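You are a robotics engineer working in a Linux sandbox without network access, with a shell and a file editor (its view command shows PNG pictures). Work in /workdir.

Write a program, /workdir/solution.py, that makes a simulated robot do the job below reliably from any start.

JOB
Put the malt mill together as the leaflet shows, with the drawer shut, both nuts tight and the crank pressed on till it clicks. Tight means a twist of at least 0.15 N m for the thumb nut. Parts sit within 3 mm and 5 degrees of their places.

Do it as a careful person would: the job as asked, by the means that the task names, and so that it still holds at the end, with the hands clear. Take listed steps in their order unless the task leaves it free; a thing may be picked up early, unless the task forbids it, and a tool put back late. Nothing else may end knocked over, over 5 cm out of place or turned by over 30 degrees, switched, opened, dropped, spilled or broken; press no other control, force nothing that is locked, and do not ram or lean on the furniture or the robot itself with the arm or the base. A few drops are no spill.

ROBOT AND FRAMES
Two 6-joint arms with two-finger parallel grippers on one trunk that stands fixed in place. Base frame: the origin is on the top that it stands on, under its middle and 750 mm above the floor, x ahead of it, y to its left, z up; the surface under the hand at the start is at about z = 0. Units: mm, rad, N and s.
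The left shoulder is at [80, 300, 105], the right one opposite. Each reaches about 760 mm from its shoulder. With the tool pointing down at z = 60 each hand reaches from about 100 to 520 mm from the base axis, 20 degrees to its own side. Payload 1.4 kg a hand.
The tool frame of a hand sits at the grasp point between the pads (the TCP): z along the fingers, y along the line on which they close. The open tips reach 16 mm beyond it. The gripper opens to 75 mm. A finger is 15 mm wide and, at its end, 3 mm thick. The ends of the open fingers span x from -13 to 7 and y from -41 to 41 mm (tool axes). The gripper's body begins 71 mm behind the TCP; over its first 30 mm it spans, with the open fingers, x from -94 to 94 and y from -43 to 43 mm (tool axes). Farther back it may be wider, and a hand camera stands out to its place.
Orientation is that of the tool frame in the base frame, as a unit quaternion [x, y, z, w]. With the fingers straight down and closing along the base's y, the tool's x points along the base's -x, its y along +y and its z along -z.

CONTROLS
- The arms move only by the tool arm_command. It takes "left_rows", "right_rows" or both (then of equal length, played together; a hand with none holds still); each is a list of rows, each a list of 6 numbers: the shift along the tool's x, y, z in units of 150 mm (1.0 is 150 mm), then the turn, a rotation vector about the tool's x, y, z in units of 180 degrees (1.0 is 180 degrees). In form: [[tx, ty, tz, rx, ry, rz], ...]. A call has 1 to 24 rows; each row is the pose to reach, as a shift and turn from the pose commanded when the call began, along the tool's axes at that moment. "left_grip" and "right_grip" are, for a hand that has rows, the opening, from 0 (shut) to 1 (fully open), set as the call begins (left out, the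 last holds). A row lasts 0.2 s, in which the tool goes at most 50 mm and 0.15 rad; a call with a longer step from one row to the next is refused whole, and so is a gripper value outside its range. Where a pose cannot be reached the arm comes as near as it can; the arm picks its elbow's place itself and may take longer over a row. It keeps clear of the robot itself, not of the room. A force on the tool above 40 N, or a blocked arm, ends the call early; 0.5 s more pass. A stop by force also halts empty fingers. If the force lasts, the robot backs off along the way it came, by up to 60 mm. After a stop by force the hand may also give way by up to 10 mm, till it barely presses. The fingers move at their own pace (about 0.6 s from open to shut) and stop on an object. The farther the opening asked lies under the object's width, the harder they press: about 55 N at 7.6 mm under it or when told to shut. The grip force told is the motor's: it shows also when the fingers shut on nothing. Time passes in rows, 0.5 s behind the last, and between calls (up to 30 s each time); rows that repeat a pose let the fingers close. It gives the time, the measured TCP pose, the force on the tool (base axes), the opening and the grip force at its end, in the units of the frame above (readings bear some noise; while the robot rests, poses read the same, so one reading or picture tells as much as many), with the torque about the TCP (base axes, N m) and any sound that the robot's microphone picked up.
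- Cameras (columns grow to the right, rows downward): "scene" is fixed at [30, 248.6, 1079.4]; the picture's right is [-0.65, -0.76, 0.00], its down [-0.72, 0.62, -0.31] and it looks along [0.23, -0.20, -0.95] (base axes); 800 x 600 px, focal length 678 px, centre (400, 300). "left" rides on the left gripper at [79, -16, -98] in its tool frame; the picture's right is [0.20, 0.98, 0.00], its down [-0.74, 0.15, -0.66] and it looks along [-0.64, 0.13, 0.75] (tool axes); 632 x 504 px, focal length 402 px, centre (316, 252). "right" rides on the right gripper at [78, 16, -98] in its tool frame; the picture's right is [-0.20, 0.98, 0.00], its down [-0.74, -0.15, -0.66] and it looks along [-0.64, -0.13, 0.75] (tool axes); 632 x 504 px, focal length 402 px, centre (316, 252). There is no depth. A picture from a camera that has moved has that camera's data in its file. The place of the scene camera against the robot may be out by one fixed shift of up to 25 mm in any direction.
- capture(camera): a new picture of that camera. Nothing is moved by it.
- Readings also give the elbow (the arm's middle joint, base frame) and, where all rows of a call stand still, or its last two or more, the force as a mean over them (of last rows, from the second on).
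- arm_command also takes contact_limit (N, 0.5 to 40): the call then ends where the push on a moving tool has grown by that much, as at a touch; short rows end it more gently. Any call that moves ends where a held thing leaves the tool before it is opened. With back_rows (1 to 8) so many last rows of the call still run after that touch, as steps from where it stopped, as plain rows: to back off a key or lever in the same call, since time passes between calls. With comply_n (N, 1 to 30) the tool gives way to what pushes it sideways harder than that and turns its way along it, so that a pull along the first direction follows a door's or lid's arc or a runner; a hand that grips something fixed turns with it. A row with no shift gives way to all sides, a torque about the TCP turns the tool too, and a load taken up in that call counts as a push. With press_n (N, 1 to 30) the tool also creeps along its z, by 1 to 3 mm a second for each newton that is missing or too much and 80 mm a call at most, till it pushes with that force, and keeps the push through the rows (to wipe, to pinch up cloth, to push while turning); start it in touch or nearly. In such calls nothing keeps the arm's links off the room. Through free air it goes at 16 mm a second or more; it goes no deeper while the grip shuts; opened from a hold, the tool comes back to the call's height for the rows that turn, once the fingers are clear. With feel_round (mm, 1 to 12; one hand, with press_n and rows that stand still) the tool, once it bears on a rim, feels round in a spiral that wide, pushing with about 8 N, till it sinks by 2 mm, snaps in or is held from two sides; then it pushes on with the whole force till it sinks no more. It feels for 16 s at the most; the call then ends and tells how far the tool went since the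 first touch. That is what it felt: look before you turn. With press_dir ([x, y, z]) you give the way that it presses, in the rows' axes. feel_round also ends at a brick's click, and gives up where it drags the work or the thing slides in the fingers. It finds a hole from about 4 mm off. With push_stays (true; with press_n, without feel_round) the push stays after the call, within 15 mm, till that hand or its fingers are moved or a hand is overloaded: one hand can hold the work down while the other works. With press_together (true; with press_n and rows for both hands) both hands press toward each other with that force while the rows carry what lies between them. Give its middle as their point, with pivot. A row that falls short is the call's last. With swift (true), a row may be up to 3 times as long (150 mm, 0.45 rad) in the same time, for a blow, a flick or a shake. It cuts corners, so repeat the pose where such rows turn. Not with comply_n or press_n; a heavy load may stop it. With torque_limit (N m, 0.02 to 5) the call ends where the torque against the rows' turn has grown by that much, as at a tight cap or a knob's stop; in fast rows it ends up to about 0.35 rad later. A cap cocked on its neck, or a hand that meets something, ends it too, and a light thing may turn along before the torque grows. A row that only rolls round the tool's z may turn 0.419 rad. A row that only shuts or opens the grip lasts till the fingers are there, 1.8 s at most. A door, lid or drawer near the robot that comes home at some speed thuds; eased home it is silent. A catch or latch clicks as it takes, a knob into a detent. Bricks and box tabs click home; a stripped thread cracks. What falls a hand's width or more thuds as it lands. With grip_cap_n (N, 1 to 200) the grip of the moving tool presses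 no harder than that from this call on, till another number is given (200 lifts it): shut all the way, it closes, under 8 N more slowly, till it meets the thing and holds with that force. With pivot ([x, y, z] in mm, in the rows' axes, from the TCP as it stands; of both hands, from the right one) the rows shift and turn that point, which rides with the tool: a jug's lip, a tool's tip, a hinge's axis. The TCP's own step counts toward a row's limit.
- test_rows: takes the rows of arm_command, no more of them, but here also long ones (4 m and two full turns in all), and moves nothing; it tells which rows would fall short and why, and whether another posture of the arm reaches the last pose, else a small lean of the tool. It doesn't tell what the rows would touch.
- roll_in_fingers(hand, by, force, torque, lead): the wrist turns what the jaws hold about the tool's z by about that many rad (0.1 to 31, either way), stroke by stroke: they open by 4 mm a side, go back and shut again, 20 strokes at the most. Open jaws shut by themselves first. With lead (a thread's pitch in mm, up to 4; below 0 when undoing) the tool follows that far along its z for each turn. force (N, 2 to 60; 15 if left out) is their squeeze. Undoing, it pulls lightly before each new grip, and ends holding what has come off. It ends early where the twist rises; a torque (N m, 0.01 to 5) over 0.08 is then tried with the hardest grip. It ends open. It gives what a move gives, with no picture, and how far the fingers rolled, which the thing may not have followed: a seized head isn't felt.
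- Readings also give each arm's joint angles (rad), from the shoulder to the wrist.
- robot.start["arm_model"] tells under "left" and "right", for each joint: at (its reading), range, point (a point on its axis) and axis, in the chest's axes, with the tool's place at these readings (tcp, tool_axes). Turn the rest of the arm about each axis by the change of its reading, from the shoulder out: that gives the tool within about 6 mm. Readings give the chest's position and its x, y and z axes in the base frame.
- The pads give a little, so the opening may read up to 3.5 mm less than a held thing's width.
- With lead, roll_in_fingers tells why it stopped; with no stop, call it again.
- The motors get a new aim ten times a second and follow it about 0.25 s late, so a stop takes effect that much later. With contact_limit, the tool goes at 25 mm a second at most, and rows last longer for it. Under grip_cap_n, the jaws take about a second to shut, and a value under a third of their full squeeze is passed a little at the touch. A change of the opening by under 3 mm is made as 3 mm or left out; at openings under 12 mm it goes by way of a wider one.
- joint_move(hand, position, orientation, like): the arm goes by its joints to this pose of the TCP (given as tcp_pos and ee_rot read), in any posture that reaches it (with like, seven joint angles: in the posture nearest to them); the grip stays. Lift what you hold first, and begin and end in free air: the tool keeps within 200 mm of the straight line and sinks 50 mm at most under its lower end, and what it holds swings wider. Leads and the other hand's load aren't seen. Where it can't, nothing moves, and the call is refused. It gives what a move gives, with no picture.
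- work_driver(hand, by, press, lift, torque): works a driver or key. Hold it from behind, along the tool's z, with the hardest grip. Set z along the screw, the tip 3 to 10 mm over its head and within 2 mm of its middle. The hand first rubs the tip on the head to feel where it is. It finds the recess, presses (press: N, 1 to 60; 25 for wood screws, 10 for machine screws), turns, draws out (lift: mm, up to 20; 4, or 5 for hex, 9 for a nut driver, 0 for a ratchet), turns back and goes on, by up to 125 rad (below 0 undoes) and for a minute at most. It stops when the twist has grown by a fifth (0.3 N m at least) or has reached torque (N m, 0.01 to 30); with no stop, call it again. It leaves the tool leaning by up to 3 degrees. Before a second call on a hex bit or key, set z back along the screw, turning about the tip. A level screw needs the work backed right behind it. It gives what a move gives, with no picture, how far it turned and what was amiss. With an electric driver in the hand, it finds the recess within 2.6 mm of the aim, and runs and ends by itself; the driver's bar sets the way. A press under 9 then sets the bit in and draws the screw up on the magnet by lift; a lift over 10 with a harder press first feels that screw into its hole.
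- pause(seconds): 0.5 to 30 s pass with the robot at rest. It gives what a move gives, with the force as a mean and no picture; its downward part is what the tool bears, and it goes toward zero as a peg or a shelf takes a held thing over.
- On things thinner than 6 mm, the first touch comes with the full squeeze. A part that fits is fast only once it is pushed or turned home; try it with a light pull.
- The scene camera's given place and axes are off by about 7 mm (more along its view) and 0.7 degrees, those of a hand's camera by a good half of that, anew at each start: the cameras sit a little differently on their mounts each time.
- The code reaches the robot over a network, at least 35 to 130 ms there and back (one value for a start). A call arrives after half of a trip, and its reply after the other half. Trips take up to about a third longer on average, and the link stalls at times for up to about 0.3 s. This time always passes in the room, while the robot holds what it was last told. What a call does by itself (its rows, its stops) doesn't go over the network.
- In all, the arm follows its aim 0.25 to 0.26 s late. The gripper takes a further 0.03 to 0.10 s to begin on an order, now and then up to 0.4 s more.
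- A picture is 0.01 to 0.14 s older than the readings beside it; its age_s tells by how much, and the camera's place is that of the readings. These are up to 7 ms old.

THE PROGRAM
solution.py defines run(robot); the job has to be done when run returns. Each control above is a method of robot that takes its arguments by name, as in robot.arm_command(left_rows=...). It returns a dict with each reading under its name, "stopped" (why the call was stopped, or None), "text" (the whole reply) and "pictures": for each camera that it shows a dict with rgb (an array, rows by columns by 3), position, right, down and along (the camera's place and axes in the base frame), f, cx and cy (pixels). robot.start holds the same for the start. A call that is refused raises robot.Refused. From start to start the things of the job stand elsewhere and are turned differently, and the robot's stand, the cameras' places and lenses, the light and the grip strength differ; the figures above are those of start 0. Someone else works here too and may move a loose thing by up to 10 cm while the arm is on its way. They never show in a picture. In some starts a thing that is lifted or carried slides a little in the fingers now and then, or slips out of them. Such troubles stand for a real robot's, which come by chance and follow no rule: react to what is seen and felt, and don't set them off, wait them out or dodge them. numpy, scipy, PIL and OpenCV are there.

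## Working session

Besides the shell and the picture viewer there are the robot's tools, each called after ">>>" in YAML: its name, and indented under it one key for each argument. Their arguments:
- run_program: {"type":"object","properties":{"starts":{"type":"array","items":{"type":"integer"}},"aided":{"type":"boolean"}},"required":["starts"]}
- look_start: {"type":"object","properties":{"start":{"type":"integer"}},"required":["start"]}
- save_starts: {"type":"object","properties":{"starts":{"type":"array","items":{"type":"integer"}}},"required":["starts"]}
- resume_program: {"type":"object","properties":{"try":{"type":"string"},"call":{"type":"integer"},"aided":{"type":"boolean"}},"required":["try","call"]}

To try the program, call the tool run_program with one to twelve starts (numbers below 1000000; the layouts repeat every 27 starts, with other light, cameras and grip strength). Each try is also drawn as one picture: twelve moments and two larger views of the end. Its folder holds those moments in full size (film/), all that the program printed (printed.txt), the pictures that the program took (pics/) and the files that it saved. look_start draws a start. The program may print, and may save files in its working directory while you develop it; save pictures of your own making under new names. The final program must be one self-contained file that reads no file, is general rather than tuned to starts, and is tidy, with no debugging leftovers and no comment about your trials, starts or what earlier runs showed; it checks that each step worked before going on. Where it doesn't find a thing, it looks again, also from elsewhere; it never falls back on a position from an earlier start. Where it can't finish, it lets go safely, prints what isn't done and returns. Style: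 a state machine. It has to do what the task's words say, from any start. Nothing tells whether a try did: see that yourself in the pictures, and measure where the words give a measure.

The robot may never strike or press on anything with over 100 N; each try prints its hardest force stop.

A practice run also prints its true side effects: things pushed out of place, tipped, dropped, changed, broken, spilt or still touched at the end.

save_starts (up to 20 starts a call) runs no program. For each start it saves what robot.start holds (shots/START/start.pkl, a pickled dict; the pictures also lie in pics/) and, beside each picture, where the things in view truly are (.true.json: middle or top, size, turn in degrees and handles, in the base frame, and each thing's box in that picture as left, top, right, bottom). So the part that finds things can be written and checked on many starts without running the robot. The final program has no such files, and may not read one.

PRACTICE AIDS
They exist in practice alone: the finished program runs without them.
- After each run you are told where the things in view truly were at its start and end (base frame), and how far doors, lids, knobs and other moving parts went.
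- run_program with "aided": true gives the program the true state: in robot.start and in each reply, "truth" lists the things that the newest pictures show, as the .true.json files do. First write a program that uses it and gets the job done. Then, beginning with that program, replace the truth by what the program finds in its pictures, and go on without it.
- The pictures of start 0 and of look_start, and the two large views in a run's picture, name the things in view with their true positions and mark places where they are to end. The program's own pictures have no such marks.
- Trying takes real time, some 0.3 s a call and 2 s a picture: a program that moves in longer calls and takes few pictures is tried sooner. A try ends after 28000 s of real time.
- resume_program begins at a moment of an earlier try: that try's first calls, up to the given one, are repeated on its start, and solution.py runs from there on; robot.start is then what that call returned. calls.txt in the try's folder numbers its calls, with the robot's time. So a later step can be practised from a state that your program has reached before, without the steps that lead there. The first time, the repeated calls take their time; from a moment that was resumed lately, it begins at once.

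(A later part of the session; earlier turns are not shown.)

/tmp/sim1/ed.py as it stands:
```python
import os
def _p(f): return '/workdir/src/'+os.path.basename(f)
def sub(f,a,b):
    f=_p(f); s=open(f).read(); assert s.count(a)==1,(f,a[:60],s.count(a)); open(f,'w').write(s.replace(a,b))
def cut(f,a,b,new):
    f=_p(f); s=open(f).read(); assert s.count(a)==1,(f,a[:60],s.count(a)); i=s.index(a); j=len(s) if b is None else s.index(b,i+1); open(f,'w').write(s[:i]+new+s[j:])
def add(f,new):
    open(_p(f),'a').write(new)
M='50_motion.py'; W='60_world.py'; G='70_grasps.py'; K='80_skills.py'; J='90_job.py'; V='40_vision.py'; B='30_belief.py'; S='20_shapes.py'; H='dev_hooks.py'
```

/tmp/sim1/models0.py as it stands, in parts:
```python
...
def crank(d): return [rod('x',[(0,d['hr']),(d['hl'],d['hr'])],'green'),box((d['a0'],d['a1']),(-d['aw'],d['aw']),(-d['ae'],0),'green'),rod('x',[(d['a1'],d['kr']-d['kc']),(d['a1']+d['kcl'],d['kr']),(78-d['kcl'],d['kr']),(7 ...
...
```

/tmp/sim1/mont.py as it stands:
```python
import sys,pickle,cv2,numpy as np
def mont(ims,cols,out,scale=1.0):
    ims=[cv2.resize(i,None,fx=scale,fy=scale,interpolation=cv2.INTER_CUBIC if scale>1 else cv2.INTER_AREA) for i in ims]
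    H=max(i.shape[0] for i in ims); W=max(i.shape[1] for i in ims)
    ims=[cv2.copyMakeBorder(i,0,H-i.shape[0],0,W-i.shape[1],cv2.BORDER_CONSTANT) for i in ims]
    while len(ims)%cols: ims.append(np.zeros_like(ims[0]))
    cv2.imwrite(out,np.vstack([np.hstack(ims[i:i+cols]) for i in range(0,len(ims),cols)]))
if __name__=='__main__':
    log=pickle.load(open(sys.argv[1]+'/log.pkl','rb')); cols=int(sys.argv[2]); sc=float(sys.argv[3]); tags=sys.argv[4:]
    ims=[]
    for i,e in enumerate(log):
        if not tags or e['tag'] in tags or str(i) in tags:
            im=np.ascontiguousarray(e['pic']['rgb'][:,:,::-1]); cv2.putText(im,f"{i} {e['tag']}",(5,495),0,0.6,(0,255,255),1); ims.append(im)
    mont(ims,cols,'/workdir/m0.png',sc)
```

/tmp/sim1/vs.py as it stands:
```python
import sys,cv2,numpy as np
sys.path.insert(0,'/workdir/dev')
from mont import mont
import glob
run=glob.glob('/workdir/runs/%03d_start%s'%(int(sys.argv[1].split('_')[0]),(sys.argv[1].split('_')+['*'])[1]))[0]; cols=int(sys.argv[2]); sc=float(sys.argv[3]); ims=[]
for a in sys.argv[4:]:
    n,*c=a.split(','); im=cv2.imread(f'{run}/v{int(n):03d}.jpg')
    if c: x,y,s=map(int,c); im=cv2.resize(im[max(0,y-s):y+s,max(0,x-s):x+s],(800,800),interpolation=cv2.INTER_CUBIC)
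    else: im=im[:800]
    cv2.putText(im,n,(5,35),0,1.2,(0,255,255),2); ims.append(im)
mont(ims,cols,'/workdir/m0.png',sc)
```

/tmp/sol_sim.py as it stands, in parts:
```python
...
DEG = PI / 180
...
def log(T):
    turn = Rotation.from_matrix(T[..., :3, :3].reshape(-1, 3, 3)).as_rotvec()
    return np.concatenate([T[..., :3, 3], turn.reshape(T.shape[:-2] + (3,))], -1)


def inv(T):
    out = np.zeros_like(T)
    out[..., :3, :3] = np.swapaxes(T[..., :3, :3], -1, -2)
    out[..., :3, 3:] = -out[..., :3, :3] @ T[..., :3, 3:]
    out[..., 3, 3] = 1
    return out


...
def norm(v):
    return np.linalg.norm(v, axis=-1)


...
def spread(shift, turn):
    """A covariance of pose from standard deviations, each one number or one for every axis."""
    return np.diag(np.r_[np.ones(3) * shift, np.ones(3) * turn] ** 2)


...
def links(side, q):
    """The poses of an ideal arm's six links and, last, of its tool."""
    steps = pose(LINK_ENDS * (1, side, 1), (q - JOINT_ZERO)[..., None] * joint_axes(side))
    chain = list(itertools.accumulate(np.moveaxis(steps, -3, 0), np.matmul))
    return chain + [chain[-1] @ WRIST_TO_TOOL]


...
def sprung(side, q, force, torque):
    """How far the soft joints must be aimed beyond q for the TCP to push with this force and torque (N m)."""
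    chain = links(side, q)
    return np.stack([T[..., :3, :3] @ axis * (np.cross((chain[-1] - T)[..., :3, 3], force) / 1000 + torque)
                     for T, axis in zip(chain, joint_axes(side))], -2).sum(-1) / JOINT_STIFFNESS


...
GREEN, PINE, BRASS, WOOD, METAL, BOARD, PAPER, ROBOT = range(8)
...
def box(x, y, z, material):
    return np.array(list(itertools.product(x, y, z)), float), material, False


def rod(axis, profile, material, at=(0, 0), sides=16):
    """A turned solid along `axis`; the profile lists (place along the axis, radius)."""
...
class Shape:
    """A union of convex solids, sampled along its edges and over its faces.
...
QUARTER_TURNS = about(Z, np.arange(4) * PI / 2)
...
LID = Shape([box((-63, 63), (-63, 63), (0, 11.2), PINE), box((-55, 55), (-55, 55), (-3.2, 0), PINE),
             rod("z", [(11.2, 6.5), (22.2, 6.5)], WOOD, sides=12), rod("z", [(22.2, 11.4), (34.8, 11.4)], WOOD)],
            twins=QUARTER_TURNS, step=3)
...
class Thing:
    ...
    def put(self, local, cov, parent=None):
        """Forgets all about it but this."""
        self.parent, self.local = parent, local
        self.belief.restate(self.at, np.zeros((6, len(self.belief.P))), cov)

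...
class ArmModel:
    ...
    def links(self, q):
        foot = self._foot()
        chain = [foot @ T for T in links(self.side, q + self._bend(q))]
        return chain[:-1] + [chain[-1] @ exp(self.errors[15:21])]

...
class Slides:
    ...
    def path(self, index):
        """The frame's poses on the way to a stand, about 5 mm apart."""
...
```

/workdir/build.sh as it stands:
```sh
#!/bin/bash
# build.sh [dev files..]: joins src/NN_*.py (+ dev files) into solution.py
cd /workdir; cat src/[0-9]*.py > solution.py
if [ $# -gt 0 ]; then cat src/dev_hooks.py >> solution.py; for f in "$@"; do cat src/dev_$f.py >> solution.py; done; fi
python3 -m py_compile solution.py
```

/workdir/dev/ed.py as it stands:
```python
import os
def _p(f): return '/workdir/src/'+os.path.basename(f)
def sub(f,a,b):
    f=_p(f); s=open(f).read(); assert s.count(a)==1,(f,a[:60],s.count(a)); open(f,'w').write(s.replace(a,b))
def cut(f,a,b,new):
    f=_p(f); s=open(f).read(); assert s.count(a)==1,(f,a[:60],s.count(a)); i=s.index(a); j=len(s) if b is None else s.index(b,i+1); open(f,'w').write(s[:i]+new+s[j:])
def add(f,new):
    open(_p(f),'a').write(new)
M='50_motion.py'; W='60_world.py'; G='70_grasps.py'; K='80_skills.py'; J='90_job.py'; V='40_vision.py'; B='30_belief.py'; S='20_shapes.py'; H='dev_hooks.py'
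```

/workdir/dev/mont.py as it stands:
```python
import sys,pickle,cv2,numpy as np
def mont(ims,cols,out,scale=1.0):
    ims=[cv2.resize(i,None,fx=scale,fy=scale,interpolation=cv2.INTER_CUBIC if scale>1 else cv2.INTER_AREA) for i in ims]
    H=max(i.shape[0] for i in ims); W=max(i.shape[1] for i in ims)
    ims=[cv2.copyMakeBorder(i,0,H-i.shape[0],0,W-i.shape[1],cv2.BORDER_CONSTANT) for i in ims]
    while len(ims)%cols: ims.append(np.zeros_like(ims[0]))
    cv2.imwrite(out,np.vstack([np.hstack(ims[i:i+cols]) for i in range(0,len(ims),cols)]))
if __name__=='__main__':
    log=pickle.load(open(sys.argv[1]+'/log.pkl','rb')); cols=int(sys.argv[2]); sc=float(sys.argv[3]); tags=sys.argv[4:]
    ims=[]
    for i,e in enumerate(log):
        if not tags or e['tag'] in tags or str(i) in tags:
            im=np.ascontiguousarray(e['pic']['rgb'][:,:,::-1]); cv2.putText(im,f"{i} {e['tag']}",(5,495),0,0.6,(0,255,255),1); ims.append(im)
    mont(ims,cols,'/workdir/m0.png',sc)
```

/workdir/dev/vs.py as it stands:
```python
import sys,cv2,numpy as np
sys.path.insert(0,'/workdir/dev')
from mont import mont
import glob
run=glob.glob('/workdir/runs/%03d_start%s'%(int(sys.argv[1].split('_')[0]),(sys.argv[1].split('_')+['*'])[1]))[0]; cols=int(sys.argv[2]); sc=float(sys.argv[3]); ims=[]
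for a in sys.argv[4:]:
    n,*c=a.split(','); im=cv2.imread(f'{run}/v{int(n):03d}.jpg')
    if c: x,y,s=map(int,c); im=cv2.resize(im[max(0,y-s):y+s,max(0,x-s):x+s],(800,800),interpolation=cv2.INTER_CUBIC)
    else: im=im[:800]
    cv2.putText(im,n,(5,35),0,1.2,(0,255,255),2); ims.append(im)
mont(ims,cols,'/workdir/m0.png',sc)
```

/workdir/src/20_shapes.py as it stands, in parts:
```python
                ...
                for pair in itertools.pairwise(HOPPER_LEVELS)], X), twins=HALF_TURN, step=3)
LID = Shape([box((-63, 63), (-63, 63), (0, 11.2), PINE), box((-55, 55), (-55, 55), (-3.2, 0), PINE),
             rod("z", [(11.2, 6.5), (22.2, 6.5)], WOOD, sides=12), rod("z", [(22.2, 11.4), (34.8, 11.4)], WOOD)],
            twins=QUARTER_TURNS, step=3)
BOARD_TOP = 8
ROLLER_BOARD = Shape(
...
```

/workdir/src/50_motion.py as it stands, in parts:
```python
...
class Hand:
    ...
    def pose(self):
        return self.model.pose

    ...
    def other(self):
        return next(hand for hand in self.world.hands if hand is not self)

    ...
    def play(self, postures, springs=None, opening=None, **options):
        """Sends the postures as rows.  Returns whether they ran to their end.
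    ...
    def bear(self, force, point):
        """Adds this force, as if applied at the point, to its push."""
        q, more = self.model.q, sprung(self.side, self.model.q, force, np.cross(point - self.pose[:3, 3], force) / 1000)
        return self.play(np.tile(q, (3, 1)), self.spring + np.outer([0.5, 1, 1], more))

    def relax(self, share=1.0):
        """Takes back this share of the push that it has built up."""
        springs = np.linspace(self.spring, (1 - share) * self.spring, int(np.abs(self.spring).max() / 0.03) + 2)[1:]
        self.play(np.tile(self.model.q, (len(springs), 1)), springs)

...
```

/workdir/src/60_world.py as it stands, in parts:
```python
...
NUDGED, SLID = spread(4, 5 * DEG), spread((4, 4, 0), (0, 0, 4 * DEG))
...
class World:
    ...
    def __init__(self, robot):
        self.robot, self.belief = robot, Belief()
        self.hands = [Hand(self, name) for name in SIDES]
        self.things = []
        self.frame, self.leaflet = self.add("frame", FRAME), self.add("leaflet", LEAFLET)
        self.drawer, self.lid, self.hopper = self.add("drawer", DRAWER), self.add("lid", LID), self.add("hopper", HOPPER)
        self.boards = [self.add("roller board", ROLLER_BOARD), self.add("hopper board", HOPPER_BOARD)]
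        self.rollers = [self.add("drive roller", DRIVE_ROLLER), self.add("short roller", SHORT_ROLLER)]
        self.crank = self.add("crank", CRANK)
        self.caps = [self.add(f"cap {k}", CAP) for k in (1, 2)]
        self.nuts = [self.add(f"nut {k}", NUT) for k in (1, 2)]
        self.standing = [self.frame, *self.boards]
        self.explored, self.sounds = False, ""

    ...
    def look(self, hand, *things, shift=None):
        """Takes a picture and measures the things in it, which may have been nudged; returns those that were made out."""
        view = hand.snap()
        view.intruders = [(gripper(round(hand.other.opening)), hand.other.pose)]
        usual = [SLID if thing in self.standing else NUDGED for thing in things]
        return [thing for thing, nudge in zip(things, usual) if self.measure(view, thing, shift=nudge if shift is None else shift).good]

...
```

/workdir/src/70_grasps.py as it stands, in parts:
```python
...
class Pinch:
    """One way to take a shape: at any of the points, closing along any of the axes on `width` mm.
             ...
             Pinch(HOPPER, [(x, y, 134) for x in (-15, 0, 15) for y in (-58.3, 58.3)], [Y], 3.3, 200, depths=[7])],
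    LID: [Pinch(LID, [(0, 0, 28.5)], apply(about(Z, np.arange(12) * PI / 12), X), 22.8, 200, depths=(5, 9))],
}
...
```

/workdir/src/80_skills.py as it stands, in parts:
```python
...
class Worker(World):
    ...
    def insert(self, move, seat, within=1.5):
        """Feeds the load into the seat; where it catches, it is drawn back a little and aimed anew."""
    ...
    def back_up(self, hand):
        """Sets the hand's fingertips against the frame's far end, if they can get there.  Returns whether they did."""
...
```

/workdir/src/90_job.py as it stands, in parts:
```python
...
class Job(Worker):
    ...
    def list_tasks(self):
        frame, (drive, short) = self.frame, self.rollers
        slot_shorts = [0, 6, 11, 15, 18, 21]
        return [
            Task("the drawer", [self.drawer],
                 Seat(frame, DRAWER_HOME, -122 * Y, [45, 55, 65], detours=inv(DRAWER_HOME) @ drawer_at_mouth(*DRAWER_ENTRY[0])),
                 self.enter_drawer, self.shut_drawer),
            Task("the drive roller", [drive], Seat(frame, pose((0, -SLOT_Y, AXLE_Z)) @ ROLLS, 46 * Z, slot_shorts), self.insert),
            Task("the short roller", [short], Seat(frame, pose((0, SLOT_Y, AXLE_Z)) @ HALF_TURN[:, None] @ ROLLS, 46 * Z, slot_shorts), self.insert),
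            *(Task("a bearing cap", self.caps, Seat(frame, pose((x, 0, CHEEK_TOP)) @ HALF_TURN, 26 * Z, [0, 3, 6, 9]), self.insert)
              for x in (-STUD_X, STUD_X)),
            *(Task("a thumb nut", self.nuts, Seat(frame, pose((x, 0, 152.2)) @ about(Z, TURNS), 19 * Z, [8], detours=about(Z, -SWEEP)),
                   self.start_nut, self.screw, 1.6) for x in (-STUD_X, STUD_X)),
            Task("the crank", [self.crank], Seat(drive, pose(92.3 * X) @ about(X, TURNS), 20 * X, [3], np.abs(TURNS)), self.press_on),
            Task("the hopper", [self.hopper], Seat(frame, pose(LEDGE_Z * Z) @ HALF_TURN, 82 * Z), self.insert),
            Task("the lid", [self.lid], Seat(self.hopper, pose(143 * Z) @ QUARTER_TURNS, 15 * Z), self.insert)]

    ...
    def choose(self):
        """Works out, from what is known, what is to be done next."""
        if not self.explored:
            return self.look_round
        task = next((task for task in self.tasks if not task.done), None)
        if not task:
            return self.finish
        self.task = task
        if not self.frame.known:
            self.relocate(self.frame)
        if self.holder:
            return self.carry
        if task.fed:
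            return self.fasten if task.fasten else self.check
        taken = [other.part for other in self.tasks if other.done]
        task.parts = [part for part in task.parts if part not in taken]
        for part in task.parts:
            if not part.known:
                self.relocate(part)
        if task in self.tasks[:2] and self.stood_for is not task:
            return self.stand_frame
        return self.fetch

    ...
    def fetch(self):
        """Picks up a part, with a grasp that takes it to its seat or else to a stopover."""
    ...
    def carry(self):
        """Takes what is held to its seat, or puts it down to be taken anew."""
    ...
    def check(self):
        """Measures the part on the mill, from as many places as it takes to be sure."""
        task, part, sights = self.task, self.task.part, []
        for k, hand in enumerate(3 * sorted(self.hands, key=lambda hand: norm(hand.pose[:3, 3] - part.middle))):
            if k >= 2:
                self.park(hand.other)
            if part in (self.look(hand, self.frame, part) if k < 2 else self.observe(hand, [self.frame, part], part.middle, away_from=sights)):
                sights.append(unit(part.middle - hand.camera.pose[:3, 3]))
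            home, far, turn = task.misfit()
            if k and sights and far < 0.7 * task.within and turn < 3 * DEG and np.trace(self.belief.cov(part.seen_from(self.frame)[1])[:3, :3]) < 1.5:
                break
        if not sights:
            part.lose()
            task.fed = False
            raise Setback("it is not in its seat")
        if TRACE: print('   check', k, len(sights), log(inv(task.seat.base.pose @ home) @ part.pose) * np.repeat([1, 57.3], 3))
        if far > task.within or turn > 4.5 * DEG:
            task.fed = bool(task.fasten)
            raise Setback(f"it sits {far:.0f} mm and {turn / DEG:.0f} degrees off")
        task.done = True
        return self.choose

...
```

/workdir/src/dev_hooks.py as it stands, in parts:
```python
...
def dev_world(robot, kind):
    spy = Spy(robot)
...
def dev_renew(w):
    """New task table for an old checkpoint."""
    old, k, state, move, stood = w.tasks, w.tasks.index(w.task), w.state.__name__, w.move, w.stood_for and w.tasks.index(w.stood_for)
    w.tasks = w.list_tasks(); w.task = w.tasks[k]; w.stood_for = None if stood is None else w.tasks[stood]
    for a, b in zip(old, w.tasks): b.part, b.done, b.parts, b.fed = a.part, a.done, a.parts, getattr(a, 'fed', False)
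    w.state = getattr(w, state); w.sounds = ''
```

>>> resume_program:
  try: "037_start4"
  call: 682
  aided: true

```text
start 4: the program ran to its end; ended at 2203 s after 697 calls; force stops 0; side effects: none; picture: runs/041_start4/film.png
truly, at the start (base frame, mm): malt mill frame middle [286.0, -31.0, 77.0], turned -97.0 degrees; short roller middle [251.0, -263.0, 30.0], turned -92.0 degrees; drive roller middle [272.0, -328.0, 30.0], turned -92.0 degrees; bearing cap middle [370.0, -248.0, 24.0], turned -107.0 degrees; bearing cap middle [444.0, -167.0, 24.0], turned -94.0 degrees; mill hopper middle [434.0, 213.0, 80.0], turned -81.0 degrees; hopper lid middle [417.0, 433.0, 31.0], turned -166.0 degrees; grist drawer middle [266.0, 233.0, 36.0], turned -81.0 degrees; thumb nut middle [454.0, -214.0, 16.0], turned 73.0 degrees; thumb nut middle [332.0, -180.0, 16.0], turned -139.0 degrees; mill crank middle [424.0, -346.0, 19.0], turned -2.0 degrees; hopper board middle [343.0, 275.0, 9.0], turned -81.0 degrees; roller board middle [336.0, -273.0, 20.0], turned -92.0 degrees; malt mill leaflet middle [651.0, 11.0, 133.0], turned -88.0 degrees
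truly, at the end (base frame, mm): malt mill frame middle [256.0, -16.0, 77.0], turned -28.0 degrees; bearing cap middle [209.0, 9.0, 130.0], turned -28.0 degrees; mill hopper middle [256.0, -16.0, 160.0], turned 152.0 degrees; hopper lid middle [256.0, -17.0, 243.0], turned 62.0 degrees; grist drawer middle [244.0, -37.0, 38.0], turned -28.0 degrees; thumb nut middle [209.0, 9.0, 154.0], turned 103.0 degrees; mill crank middle [363.0, -91.0, 71.0], turned 68.0 degrees; hopper board middle [343.0, 275.0, 9.0], turned -81.0 degrees; roller board middle [336.0, -273.0, 20.0], turned -92.0 degrees
1242 l lid q 0.39 a 203 slack 11.5 [-0.5 -0.7  1.   0.   0.  -0.2] 
    see 1244 l frame q 0.00 a 0 slack 2.1 [ 0. -0.  0.  0.  0.  0.] BAD
    see 1244 l hopper q 0.56 a 7 slack 1.8 [ 0.1  0.4  0.2  0.  -0.   0. ] BAD
    see 1249 l frame q 0.00 a 0 slack 1.9 [0. 0. 0. 0. 0. 0.] BAD
== CK feed the lid call 1251 t 1961 real 859
      left 0.1 off [-0.2  0.7 -0. ] 0.2 lag [-0.3  0.1  0.7] F [ 0. -1.  0.]
    see 1260 l frame q 0.00 a 0 slack 2.0 [0. 0. 0. 0. 0. 0.] BAD
    see 1260 l lid q 0.40 a 176 slack 3.9 [-0.9  0.2 -3.3  0.1 -0.4  0.6] 
    see 1276 l lid q 0.36 a 255 slack 1.2 [ 0.3 -0.5  0.3  0.1  0.1  0.1] 
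    see 1280 r frame q 0.49 a 116 slack 2.2 [-2.5 -0.3  0.1 -0.   0.2  0.1] 
   check 5 6 [ 0.1  0.5 -3.2  0.2 -0.2  0.4]
the lid: it sits 3 mm and 0 degrees off
== CK fetch the lid call 1281 t 2026 real 907
   fetch lid 1.4 left [-2.6  1.5 32.5] lean 38 0.0
    see 1295 l frame q 0.00 a 0 slack 2.0 [0. 0. 0. 0. 0. 0.] BAD
    see 1295 l hopper q 0.59 a 8 slack 1.8 [ 0.   0.2  0.   0.  -0.  -0. ] BAD
    see 1297 r frame q 0.62 a 78 slack 2.3 [-3.8  0.2  0.3 -0.   0.3  0.3] 
    see 1299 l frame q 0.00 a 0 slack 1.9 [0. 0. 0. 0. 0. 0.] BAD
== CK feed the lid call 1302 t 2053 real 931
      left -0.2 off [0.2 0.3 0. ] 0.2 lag [-0.1 -0.3  0.7] F [ 0. -2.  0.]
    see 1311 l frame q 0.00 a 0 slack 2.0 [0. 0. 0. 0. 0. 0.] BAD
    see 1311 l lid q 0.48 a 187 slack 3.9 [ 0.1 -0.6 -4.   0.2 -0.5  0.2] 
    see 1321 r frame q 0.44 a 91 slack 2.3 [-3.1 -0.9  0.2 -0.1  0.2  0.1] 
    see 1326 l lid q 0.38 a 264 slack 1.2 [ 0.2 -0.7  0.1  0.   0.1  0.1] 
    see 1330 r frame q 0.39 a 117 slack 2.3 [-1.9  0.5 -0.   0.1  0.2  0. ] 
   check 5 6 [-0.   0.3 -3.5  0.2 -0.3  0.1]
the lid: it sits 4 mm and 0 degrees off
== CK fetch the lid call 1331 t 2117 real 977
   fetch lid 1.4 left [-2.6  1.5 32.5] lean 38 0.0
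    see 1345 l frame q 0.00 a 0 slack 2.0 [ 0.  0. -0.  0.  0.  0.] BAD
    see 1345 l hopper q 0.00 a 0 slack 1.8 [0. 0. 0. 0. 0. 0.] BAD
    see 1350 l frame q 0.00 a 0 slack 1.9 [-0.  0.  0.  0.  0.  0.] BAD
== CK feed the lid call 1352 t 2144 real 1002
      left -0.1 off [0.  0.1 0. ] 0.4 lag [-0.5 -0.6 -0.7] F [ 1. -2.  2.]
    see 1361 l frame q 0.00 a 0 slack 2.0 [-0.  0.  0.  0.  0.  0.] BAD
    see 1361 l lid q 0.58 a 180 slack 3.9 [-0.7  0.1 -3.2 -0.1 -0.3 -0.2] 
    see 1378 r frame q 0.43 a 141 slack 2.3 [-2.6  0.8  0.1  0.1  0.2  0.1] 
   check 5 6 [ 0.3  0.6 -3.4 -0.1 -0.3 -0.1]
the lid: it sits 4 mm and 0 degrees off
Not done: the lid.
```

```bash
cd /workdir; head -75 runs/041_start4/printed.txt | cut -c1-170
```

```text
resumed /workdir/runs/037_start4/ck_682_1133.00.pkl 0.6
== CK fetch the crank call 683 t 1134 real 1
   fetch crank 2.9 right [ 16.3   9.7 -21.4] lean 15 3.0
    see 697 r drive roller q 0.49 a 88 slack 9.6 [ 2.  -3.9  3.4  0.   0.1  0.2] 
    see 699 l drive roller q 0.18 a 89 slack 1.9 [-0.4 -1.3  0.7 -0.   0.5  0.6] BAD
== CK feed the crank call 706 t 1166 real 34
      left 5.1 off [0.5 1.  0.2] 1.3 lag [-8.8  1.6  0.1] F [ 1. -4. -2.]
    see 712 l drive roller q 0.47 a 94 slack 9.6 [ 5.2  3.5  1.5  0.  -2.5 -0.4] 
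    see 713 r drive roller q 0.08 a 74 slack 1.7 [ 0.3  0.2  0.3 -0.   0.   0.2] BAD
    caught [-1.7 -5.7  1.6  0.5  0.5 -1.1]
      left 1.3 off [0.  0.  0.6] 0.7 lag [-5.9  1.9 -1.3] F [-1. -2. -3.]
      press 1.2 8.3 [0. 0. 0.] [ 1. -1. -1.]
      press 6.1 7.9 [-0.9  0.7  0.1] [ 7. -1.  2.]
      press 5.8 9.0 [-1.6  0.8  0.3] [ 4. -5. -4.]
      press 7.7 7.7 [-2.5  0.9 -0.1] [ 6. -6. -3.]
      press 12.9 8.5 [-3.9  1.2 -0.3] [12. -4.  3.]
      press 15.3 8.4 [-4.4  1.7 -0.4] [14. -6.  3.]
      press 17.6 7.8 [-5.4  2.5 -0.5] [ 13. -13.   0.]
      press 20.1 11.0 [-5.9  2.9 -0.4] [ 16. -12.  -1.]
      press 24.1 11.0 [-7.   3.4 -0.6] [ 21. -12.   2.]
      press 24.3 14.4 [-7.5  3.8 -0.9] [ 19. -16.   1.]
  ! 752 stopped in row 3 (right hand): the arm was blocked; the commanded pose is now the measured one {}
      press 0.6 -0.5 [1.5 1.5 0.6] [ 1. -0. -0.]
      press 6.8 0.5 [-1.3  2.1  0.2] [ 7. -2.  1.]
      press 9.7 1.2 [-2.4  2.7  0.3] [ 9. -4.  1.]
      press 9.8 2.0 [-3.4  2.5  0. ] [ 7. -8. -2.]
      press 13.7 1.0 [-4.1  3.4 -0.1] [ 10. -10.  -3.]
      press 15.6 5.6 [-4.7  3.9 -0.3] [ 12. -10.  -1.]
      press 22.1 7.9 [-6.   4.   0.1] [ 20. -10.   3.]
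      press 22.4 10.5 [-6.6  4.6 -0.2] [ 19. -13.   1.]
      press 25.1 12.5 [-7.1  5.  -0.2] [ 22. -13.  -0.]
      press 27.2 13.3 [-7.7  5.5 -0.3] [ 23. -15.   1.]
  ! 767 stopped in row 2 (right hand): the arm was blocked; the commanded pose is now the measured one {}
the crank: the crank does not click
    see 780 r drive roller q 0.35 a 87 slack 9.7 [-0.5  0.8 -5.7 -0.1 -4.8 -5.3] 
    see 783 l drive roller q 0.03 a 73 slack 2.0 [ 0.3 -0.1  0.2 -0.  -0.2 -0.2] BAD
    see 785 r drive roller q 0.40 a 82 slack 9.7 [-5.7 -4.4  4.9  0.   6.8  5.6] 
== CK feed the crank call 788 t 1271 real 185
      left 6.7 off [ 0.   0.  -0.4] 1.4 lag [-4.9  3.6  2. ] F [3. 0. 0.]
    see 793 l drive roller q 0.20 a 71 slack 2.2 [-1.  -0.4  0.5 -0.   0.6  0.5] BAD
    caught [ 3.3 -0.9  0.5  0.1 -0.2  1.8]
      left 6.7 off [-0.3 -0.5 -0.9] 1.7 lag [-7.1  5.5  3.2] F [ 5. -3. -3.]
    see 803 l drive roller q 0.19 a 71 slack 1.7 [-0.8  0.2 -0.3 -0.   0.2  0.2] BAD
    caught [ 3.5 -1.   1.4 -0.1  0.2  1.8]
      left 6.8 off [0.5 0.9 0.9] 1.8 lag [-8.9  2.7 -0.7] F [ 2. -2. -1.]
    see 813 l drive roller q 0.50 a 73 slack 9.6 [-3.9  5.1  0.6 -0.   0.6 -0.9] 
    see 814 r drive roller q 0.08 a 79 slack 3.2 [-0.5 -0.  -0.3 -0.  -2.2  0.7] BAD
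    caught [7.3 0.5 2.4 0.1 1.2 2.4]
      left 9.1 off [ 0.2  0.4 -0.2] 1.3 lag [-6.   2.4 -0.1] F [ 4. -3. -5.]
    see 824 r drive roller q 0.05 a 81 slack 2.5 [ 0.   0.1  0.5 -0.   0.5 -0.2] BAD
    caught [ 3.5 -1.9  0.6 -0.3  0.1  0.7]
      left 11.0 off [-0.1 -0.2  0.2] 1.4 lag [-6.3  3.4 -0.3] F [  1.  -4. -10.]
    see 832 l drive roller q 0.39 a 82 slack 2.4 [-0.3  0.2  0.5  0.  -0.2  0. ] 
    see 833 r drive roller q 0.39 a 79 slack 9.7 [ 3.6 -2.6 -2.   0.1  2.7  2.8] 
    caught [-0.8  5.8  2.3 -0.4 -2.4  3.9]
      left 8.8 off [0.5 1.  0.1] 1.3 lag [-7.6  2.   0.8] F [ 3. -0. -1.]
    see 843 l drive roller q 0.45 a 74 slack 9.7 [ 1.6  2.3  0.9  0.  -2.9 -2.7] 
    see 844 r drive roller q 0.36 a 73 slack 10.0 [-0.   0.3 -7.   0.2  7.7  6.8] 
    caught [-0.7 14.7  9.5  0.2 -3.6  6. ]
      left -1.4 off [-0.3 -0.6  0.4] 0.3 lag [1.3 1.7 0.4] F [3. 2. 0.]
      press -0.1 7.4 [0. 0. 0.] [ 0.  0. -1.]
      press 1.1 8.5 [-8.2  4.2  0.1] [ 2.  2. -1.]
      press -2.2 8.1 [-17.2   7.3   2.7] [-3. -1. -3.]
      press 1.4 7.2 [-23.1  10.5   2.7] [ 0. -2. -2.]
      press 2.8 8.5 [-24.1  10.4   2.8] [ 1. -4. -3.]
      press 9.5 8.1 [-25.3  10.7   2.8] [ 9. -3.  2.]
      press 13.6 7.6 [-26.5  11.3   3.4] [12. -7. -0.]
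      press 12.7 8.7 [-27.2  11.8   3. ] [10. -9. -3.]
      press 14.3 6.6 [-27.6  11.8   3.1] [12. -8. -3.]
      press 18.6 7.8 [-28.5  12.3   3. ] [16. -9. -0.]
the crank: the crank does not click
    see 880 r drive roller q -0.00 a 82 slack 2.3 [ 0.1 -0.1  0.2  0.   0.   0.2] BAD
    see 883 l drive roller q 0.11 a 48 slack 2.3 [ 0.2  0.3 -0.4  0.  -0.3 -0.2] BAD
    see 885 l drive roller q 0.08 a 54 slack 2.3 [-0.3  0.4 -0.9  0.  -0.8 -0.7] BAD
    see 887 r drive roller q 0.30 a 91 slack 9.8 [-1.3 -4.1  1.4 -0.  -9.1 -5.3] 
```

View /workdir/runs/041_start4/film.png

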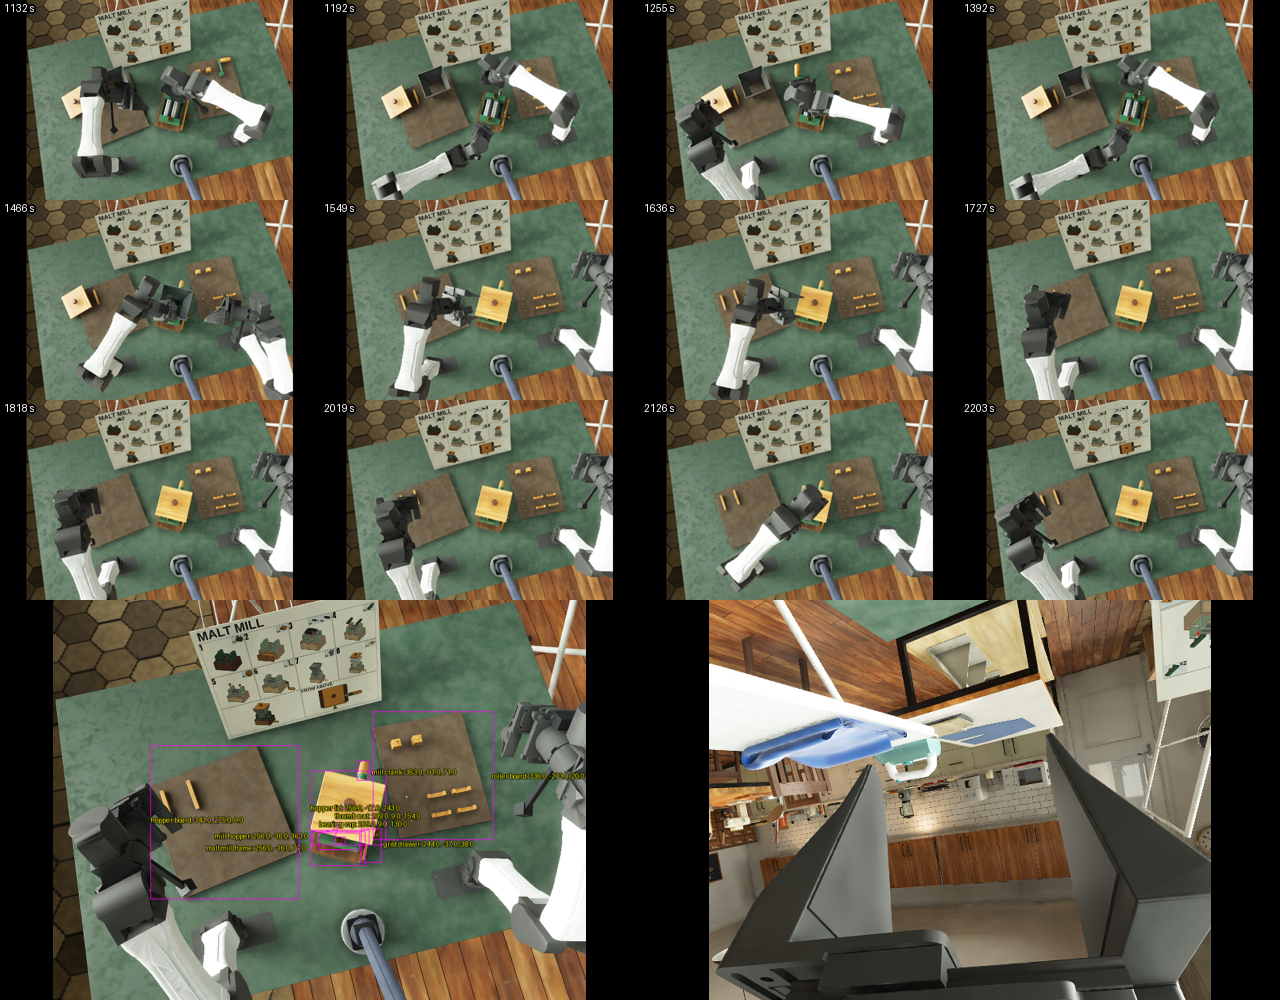

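```bash
cd /workdir; sed -n 76,175p runs/041_start4/printed.txt | grep -v "BAD" | cut -c1-150 | head -64; python3 dev/vs.py 041_start4 2 1 1276 1280 1272 1268 2>&1 | tail -1; ls runs/041_start4/v12[67]*.jpg
```

```text
== CK feed the crank call 892 t 1376 real 338
      left 0.3 off [-0.1 -0.3 -0.1] 0.3 lag [-0.8  2.   1.2] F [ 2.  0. -3.]
      press 1.1 6.0 [0. 0. 0.] [ 2.  0. -3.]
      press 5.0 7.4 [-2.1  1.8 -0.2] [6. 0. 0.]
      press 7.4 5.7 [-4.1  2.6 -0.6] [ 7. -4. -2.]
      press 8.1 6.5 [-5.3  2.4 -0.4] [ 6. -6. -3.]
      press 12.2 6.8 [-6.3  3.1 -0.8] [11. -5.  0.]
      press 16.3 6.5 [-7.1  3.6 -0.7] [14. -8. -2.]
      press 15.8 13.5 [-7.6  4.1 -0.7] [ 12. -11.  -4.]
  ! 918 None {'heard': 'snap'}
      press 23.0 12.9 [-9.6  4.6 -0.8] [ 20. -10.   1.]
   check 1 1 [ 1.   0.5 -1.3 -0.8  1.2 -1.6]
== CK fetch the hopper call 928 t 1419 real 412
   fetch hopper 2.3 left [ 58.3   8.9 137.5] lean 60 0.0
    see 947 r frame q 0.57 a 128 slack 2.3 [-4.1 -0.5 -1.3 -0.2  0.5  0.2] 
== CK feed the hopper call 952 t 1456 real 447
      left 0.8 off [-0.8 -0.6 -0. ] 0.2 lag [ 1.5  3.6 -3.1] F [-3.  1. -1.]
   check 1 2 [-0.2  0.2  0.6  0.2  0.1  0.2]
== CK fetch the lid call 982 t 1483 real 478
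   fetch lid 1.2 left [-4.7  2.7 35.6] lean 27 0.0
    see 998 l lid q 0.37 a 212 slack 0.8 [ 0.  -0.2  0.1  0.1  0.  -0.1] 
    see 1000 r frame q 0.64 a 117 slack 2.3 [-3.2  0.2  0.4 -0.   0.3  0.2] 
    see 1002 l lid q 0.36 a 212 slack 0.6 [ 0.3 -0.1  0.   0.1  0.  -0.1] 
== CK feed the lid call 1007 t 1526 real 512
      left -0.2 off [ 0.7 -0.7  0. ] 0.5 lag [-1.   0.7 -0.5] F [ 1. -3.  1.]
    see 1017 l lid q 0.56 a 190 slack 11.4 [-1.1 -0.6 -3.6  0.1 -0.6  0. ] 
    see 1018 r lid q 0.39 a 186 slack 1.8 [-0.4  0.3 -0.3  0.1  0.3 -0.1] 
    see 1028 r frame q 0.47 a 82 slack 2.2 [-3.4 -0.   0.5  0.   0.2  0.2] 
    see 1032 l frame q 0.39 a 148 slack 2.3 [-1.1  0.6  0.4  0.1  0.   0.1] 
   check 5 6 [-0.2  1.3 -4.1 -0.4 -0.1  0.4]
the lid: it sits 4 mm and 1 degrees off
== CK fetch the lid call 1037 t 1587 real 560
   fetch lid 1.4 left [-2.6  1.5 32.5] lean 38 0.0
    see 1054 r frame q 0.62 a 125 slack 2.4 [-3.   0.1  0.1 -0.1  0.1  0.2] 
== CK feed the lid call 1058 t 1615 real 583
      left -0.4 off [-0.2  0.4 -0. ] 0.2 lag [0.3 0.4 0.5] F [ 0. -2.  2.]
    see 1067 l lid q 0.39 a 190 slack 3.9 [-1.1 -0.5 -5.1  0.2 -0.5  1. ] 
    see 1076 r lid q 0.36 a 194 slack 1.8 [-1.3  0.2 -1.7  0.1  0.7  0.1] 
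    see 1084 r frame q 0.58 a 64 slack 2.1 [-2.7 -0.4  0.6 -0.   0.2  0.1] 
   check 5 6 [-0.5 -0.  -3.7  0.4 -0.3  0.4]
the lid: it sits 4 mm and 1 degrees off
== CK fetch the lid call 1085 t 1673 real 625
   fetch lid 1.4 left [-2.6  1.5 32.5] lean 38 0.0
== CK feed the lid call 1106 t 1701 real 648
      left -1.3 off [0.3 1.  0. ] 0.2 lag [-0.7  0.1  0.1] F [ 1. -2.  1.]
    see 1115 l lid q 0.55 a 189 slack 3.9 [ 0.8  0.8 -4.1  0.  -0.5  0.3] 
    see 1116 r lid q 0.38 a 215 slack 1.7 [-0.1  0.9 -0.3 -0.   0.3 -0. ] 
    see 1125 r frame q 0.49 a 73 slack 2.4 [-3.4 -0.5  0.3 -0.   0.3  0.1] 
   check 5 6 [ 0.1  1.1 -3.4  0.1 -0.3  0.1]
the lid: it sits 4 mm and 0 degrees off
== CK fetch the lid call 1134 t 1760 real 689
   fetch lid 1.4 left [-2.6  1.5 32.5] lean 38 0.0
== CK feed the lid call 1156 t 1791 real 715
      left 0.0 off [ 0.2  0.5 -0. ] 0.2 lag [-0.5  0.5 -0.5] F [ 1. -1.  1.]
    see 1165 l lid q 0.56 a 178 slack 3.9 [-0.3  0.9 -3.8 -0.  -0.2  0.2] 
    see 1178 l lid q 0.57 a 216 slack 10.8 [-1.  -0.9  0.4  0.5 -1.4 -0.1] 
   check 5 6 [-0.7  0.8 -3.6  0.2 -1.1  0.2]
the lid: it sits 4 mm and 1 degrees off
== CK fetch the lid call 1182 t 1843 real 755
   fetch lid 1.4 left [-2.6  1.5 32.5] lean 38 0.0
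    see 1192 l lid q 0.31 a 204 slack 4.2 [ 1.   0.6  0.3 -0.4  0.  -0.6] 
    see 1194 l lid q 0.35 a 207 slack 0.8 [-0.5  0.   0.3  0.1  0.2  0.2] 
    see 1196 r frame q 0.60 a 122 slack 2.3 [-2.9 -0.3 -0.2 -0.1  0.3  0.2] 
    see 1198 l lid q 0.33 a 210 slack 0.6 [-0.2 -0.1  0.2  0.1  0.1  0.1] 
IndexError: list index out of range
runs/041_start4/v1260.jpg
runs/041_start4/v1261.jpg
runs/041_start4/v1266.jpg
runs/041_start4/v1271.jpg
runs/041_start4/v1276.jpg
```

```bash
cd /workdir; cat dev/vs.py; python3 dev/vs.py 041 2 1 1261 1266 1271 1276 2>&1 | tail -1
```

```text
import sys,cv2,numpy as np
sys.path.insert(0,'/workdir/dev')
from mont import mont
import glob
run=glob.glob('/workdir/runs/%03d_start%s'%(int(sys.argv[1].split('_')[0]),(sys.argv[1].split('_')+['*'])[1]))[0]; cols=int(sys.argv[2]); sc=float(sys.argv[3]); ims=[]
for a in sys.argv[4:]:
    n,*c=a.split(','); im=cv2.imread(f'{run}/v{int(n):03d}.jpg')
    if c: x,y,s=map(int,c); im=cv2.resize(im[max(0,y-s):y+s,max(0,x-s):x+s],(800,800),interpolation=cv2.INTER_CUBIC)
    else: im=im[:800]
    cv2.putText(im,n,(5,35),0,1.2,(0,255,255),2); ims.append(im)
mont(ims,cols,'/workdir/m0.png',sc)
```

```bash
cd /workdir; python3 dev/vs.py 041 2 0.55 1261 1266 1271 1276 2>&1 | tail -1
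```

```text
(no output)
```

View /workdir/m0.png

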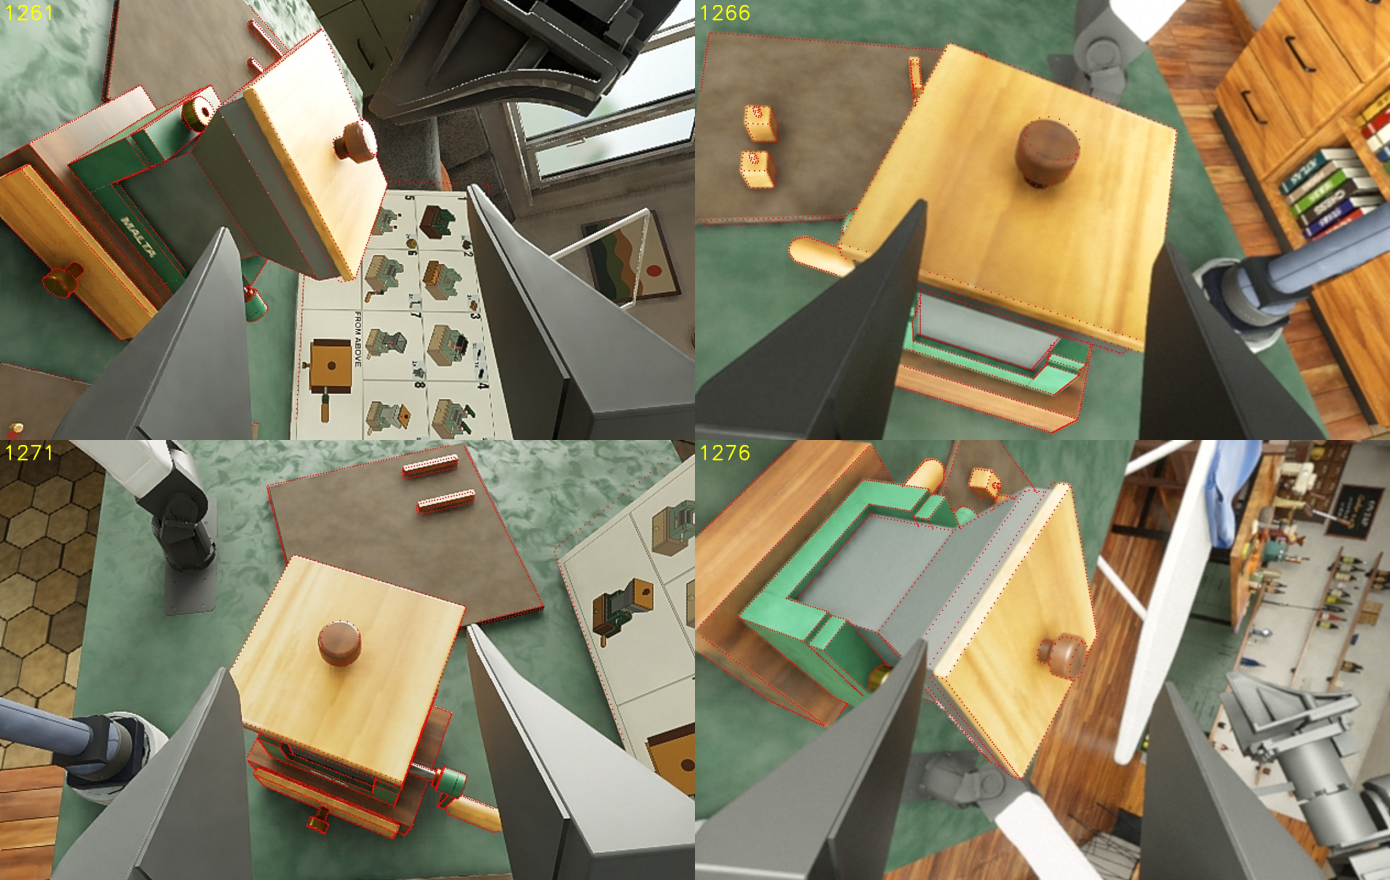

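```bash
cd /workdir; cat > /tmp/e.py <<'EOF'
import sys; sys.path.insert(0,'/workdir/dev')
from ed import *
cut(S,"LID = Shape(","BOARD_TOP = 8",'''LID = Shape([box((-63, 63), (-63, 63), (0, 8), PINE), box((-55, 55), (-55, 55), (-6.2, 0), PINE),
             rod("z", [(8, 6.5), (19, 6.5)], WOOD, sides=12), rod("z", [(19, 11.4), (31.6, 11.4)], WOOD)],
            twins=QUARTER_TURNS, step=3)
''')
sub(G,"Pinch(LID, [(0, 0, 28.5)]","Pinch(LID, [(0, 0, 25.3)]")
sub(J,"QUARTER_TURNS, 15 * Z)","QUARTER_TURNS, 19 * Z)")
sub(W,'''        self.standing = [self.frame, *self.boards]
''','''        self.standing, self.fitted = [self.frame, *self.boards], []
''')
sub(W,"usual = [SLID if thing in self.standing else NUDGED for thing in things]","usual = [SLID if thing in self.standing else None if thing in self.fitted else NUDGED for thing in things]")
sub(J,'''        taken = [other.part for other in self.tasks if other.done]
        task.parts = [part for part in task.parts if part not in taken]
''','''        task.parts = [part for part in task.parts if part not in self.fitted]
''')
sub(J,'''        task.done = True
''','''        if part.shape.spin is X:
            part.put(home, spread(0.4, 0.3 * DEG), self.frame)
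        task.done = True
        self.fitted.append(part)
''')
sub(H,"w.state = getattr(w, state); w.sounds = ''","w.state = getattr(w, state); w.sounds = ''; w.fitted = [t.part for t in w.tasks if t.done]")
EOF
python3 /tmp/e.py; cat > src/dev_c.py <<'EOF'
def run(robot):
    w, resumed = dev_world(robot, Job); dev_renew(w)
    R = w.robot
    task = w.task; w.fetch(); w.carry(); mv, seat = w.move, task.seat; h = mv.hand; o = h.other
    w.insert(mv, seat); way = seat.way_in
    print(w.back_up(o))
    for variant in ('plain', 'press', 'swift', 'comply'):
        start = h.pose
        for k in range(14):
            push = -h.force @ way
            if o.force @ way < push - 9: o.bear(-4 * way, o.pose[:3, 3] + 16 * o.pose[:3, 2])
            q = h.model.q; more = sprung(h.side, q, 3.5 * way, np.cross(w.crank.pose[:3, 3] - h.pose[:3, 3], 3.5 * way) / 1000)
            opts = {} if k < 6 else dict(plain={}, swift=dict(swift=True), comply=dict(comply_n=30), press=dict(press_n=min(30, push + 2), press_dir=list(links(h.side, q + h.spring)[-1][:3, :3].T @ way)))[variant]
            ok = h.play(np.tile(q, (3, 1)), h.spring + np.outer([.5, 1, 1], more), **opts)
            if k > 4: print(variant, k, '%.1f %.1f' % (-h.force @ way, o.force @ way), 'lag %.0f' % norm(h.lag), h.spring / DEG, log(inv(start) @ h.pose) * np.repeat([1, 57.3], 3))
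            if not ok or -h.force @ way > 36: break
        h.relax(.5); o.relax(); h.relax()
EOF
./build.sh c
```

```text
(no output)
```

>>> resume_program:
  try: "037_start4"
  call: 682
  aided: true

```text
start 4: the program ran to its end; ended at 1286 s after 118 calls; force stops 0; side effects: malt crank is still touched; picture: runs/042_start4/film.png
truly, at the start (base frame, mm): malt mill frame middle [286.0, -31.0, 77.0], turned -97.0 degrees; short roller middle [251.0, -263.0, 30.0], turned -92.0 degrees; drive roller middle [272.0, -328.0, 30.0], turned -92.0 degrees; bearing cap middle [370.0, -248.0, 24.0], turned -107.0 degrees; bearing cap middle [444.0, -167.0, 24.0], turned -94.0 degrees; mill hopper middle [434.0, 213.0, 80.0], turned -81.0 degrees; hopper lid middle [417.0, 433.0, 31.0], turned -166.0 degrees; grist drawer middle [266.0, 233.0, 36.0], turned -81.0 degrees; thumb nut middle [454.0, -214.0, 16.0], turned 73.0 degrees; thumb nut middle [332.0, -180.0, 16.0], turned -139.0 degrees; mill crank middle [424.0, -346.0, 19.0], turned -2.0 degrees; hopper board middle [343.0, 275.0, 9.0], turned -81.0 degrees; roller board middle [336.0, -273.0, 20.0], turned -92.0 degrees; malt mill leaflet middle [651.0, 11.0, 133.0], turned -88.0 degrees
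truly, at the end (base frame, mm): malt mill frame middle [255.0, -15.0, 77.0], turned -28.0 degrees; short roller middle [263.0, -1.0, 108.0], turned -118.0 degrees; drive roller middle [269.0, -41.0, 108.0], turned -117.0 degrees; bearing cap middle [209.0, 9.0, 130.0], turned -28.0 degrees; bearing cap middle [303.0, -40.0, 130.0], turned -27.0 degrees; mill hopper middle [434.0, 213.0, 80.0], turned -81.0 degrees; hopper lid middle [417.0, 433.0, 31.0], turned -166.0 degrees; grist drawer middle [244.0, -37.0, 38.0], turned -27.0 degrees; thumb nut middle [302.0, -40.0, 154.0], turned 120.0 degrees; thumb nut middle [208.0, 9.0, 154.0], turned 103.0 degrees; mill crank middle [382.0, -58.0, 108.0], turned 63.0 degrees; roller board middle [336.0, -273.0, 20.0], turned -92.0 degrees; malt mill leaflet middle [651.0, 11.0, 133.0], turned -88.0 degrees; hopper board middle [343.0, 275.0, 9.0], turned -81.0 degrees
[-0.6 12.4  0.2 -2.5 -0.3  1.4]
plain 9 26.7 13.8 lag 92 [  1.6  -0.3   0.9   9.3 -21.2  11.9] [-0.7 13.1  0.  -2.6 -0.4  1.5]
  ! 734 stopped in row 3 (right hand): the arm was blocked; the commanded pose is now the measured one {}
plain 10 0.0 0.6 lag 0 [ 0. -0.  0.  0. -0.  0.] [-2.   4.7  0.6  0.1 -0.3 -0. ]
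press 5 22.2 -0.1 lag 57 [  1.2   0.1   0.2   5.6 -12.9   7.4] [ 0.6  6.2  0.2 -1.7 -0.1  0.7]
press 6 26.8 3.9 lag 66 [  1.1   0.6  -0.5   7.3 -15.2   8.6] [ 0.1  8.3  0.  -1.6 -0.5  0.5]
press 7 33.2 4.6 lag 74 [  1.    0.7  -0.5   8.4 -17.6   9.8] [-0.7 10.2  0.1 -1.8 -0.6  0.4]
  ! 753 stopped in row 3 (right hand): the arm was blocked; the commanded pose is now the measured one {}
press 8 2.0 1.3 lag 0 [ 0.  0. -0.  0. -0.  0.] [-0.9  0.8  0.3  0.9 -0.5 -0.9]
swift 5 22.7 -0.3 lag 57 [  1.1   0.2   0.1   5.7 -13.1   7.5] [-0.   6.2 -0.3 -1.6 -0.1  0.7]
swift 6 25.5 6.3 lag 67 [  1.2   0.4  -0.1   6.9 -15.4   8.7] [ 0.1  7.4 -0.1 -1.6 -0.3  0.7]
swift 7 25.1 9.2 lag 77 [  1.5   0.    0.4   7.5 -17.5   9.8] [-0.   8.   0.2 -2.  -0.1  1.1]
swift 8 29.2 10.2 lag 86 [  1.6   0.1   0.4   8.4 -19.8  11. ] [-0.2  9.1 -0.  -2.1 -0.1  1.1]
swift 9 7.3 4.0 lag 95 [  1.9   0.2   0.3   9.4 -21.9  12.3] [-0.2  1.3 -0.2 -0.1 -0.1  0. ]
swift 10 8.3 5.5 lag 104 [  2.    0.2   0.3  10.1 -24.1  13.5] [ 0.8  2.4 -0.  -0.4  0.2  0.2]
swift 11 11.5 5.3 lag 113 [  2.3  -0.3   1.   10.3 -26.3  14.7] [ 1.   3.2 -0.1 -0.8  0.6  0.4]
swift 12 13.5 5.0 lag 123 [  2.5  -0.3   1.1  11.3 -28.6  15.6] [ 1.3  3.9  0.1 -1.   0.6  0.9]
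swift 13 16.8 4.8 lag 132 [  2.7  -0.4   1.1  12.2 -30.8  16.7] [ 1.3  4.8  0.3 -1.2  0.7  1.2]
comply 5 -3.9 0.6 lag 67 [  1.3   0.1   0.4   6.3 -15.3   9.3] [-0.1  4.9  0.5 -1.4  0.5  0.9]
comply 6 -1.0 0.3 lag 75 [  1.3  -0.    0.3   7.4 -17.3  10.4] [-0.8  7.7  1.5 -1.9  0.5  1. ]
comply 7 0.7 0.6 lag 84 [  1.6  -0.    0.4   8.1 -19.   11.2] [-0.4  9.4  1.4 -2.6  0.4  1.8]
comply 8 5.1 0.0 lag 92 [  1.8   0.1   0.3   9.1 -21.1  12.1] [-0.5 11.2  1.2 -2.9  0.3  2.2]
comply 9 6.5 0.3 lag 101 [  2.    0.    0.5   9.8 -23.2  13.3] [ 0.2 12.4  1.  -3.3  0.5  2.3]
comply 10 10.2 -0.7 lag 110 [  2.2  -0.1   0.7  10.5 -25.5  14.5] [ 0.5 13.3  1.3 -3.6  0.7  2.5]
comply 11 13.6 0.6 lag 120 [  2.3  -0.1   0.7  11.5 -27.8  15.6] [ 0.4 14.3  1.3 -3.7  0.7  2.7]
comply 12 14.5 1.0 lag 129 [  2.6  -0.4   1.1  12.1 -30.1  16.5] [ 0.4 14.9  1.4 -3.9  0.9  3.2]
comply 13 19.4 -0.9 lag 138 [  2.8  -0.4   1.2  13.  -32.2  17.8] [ 0.5 15.8  1.4 -4.2  0.9  3.3]
```

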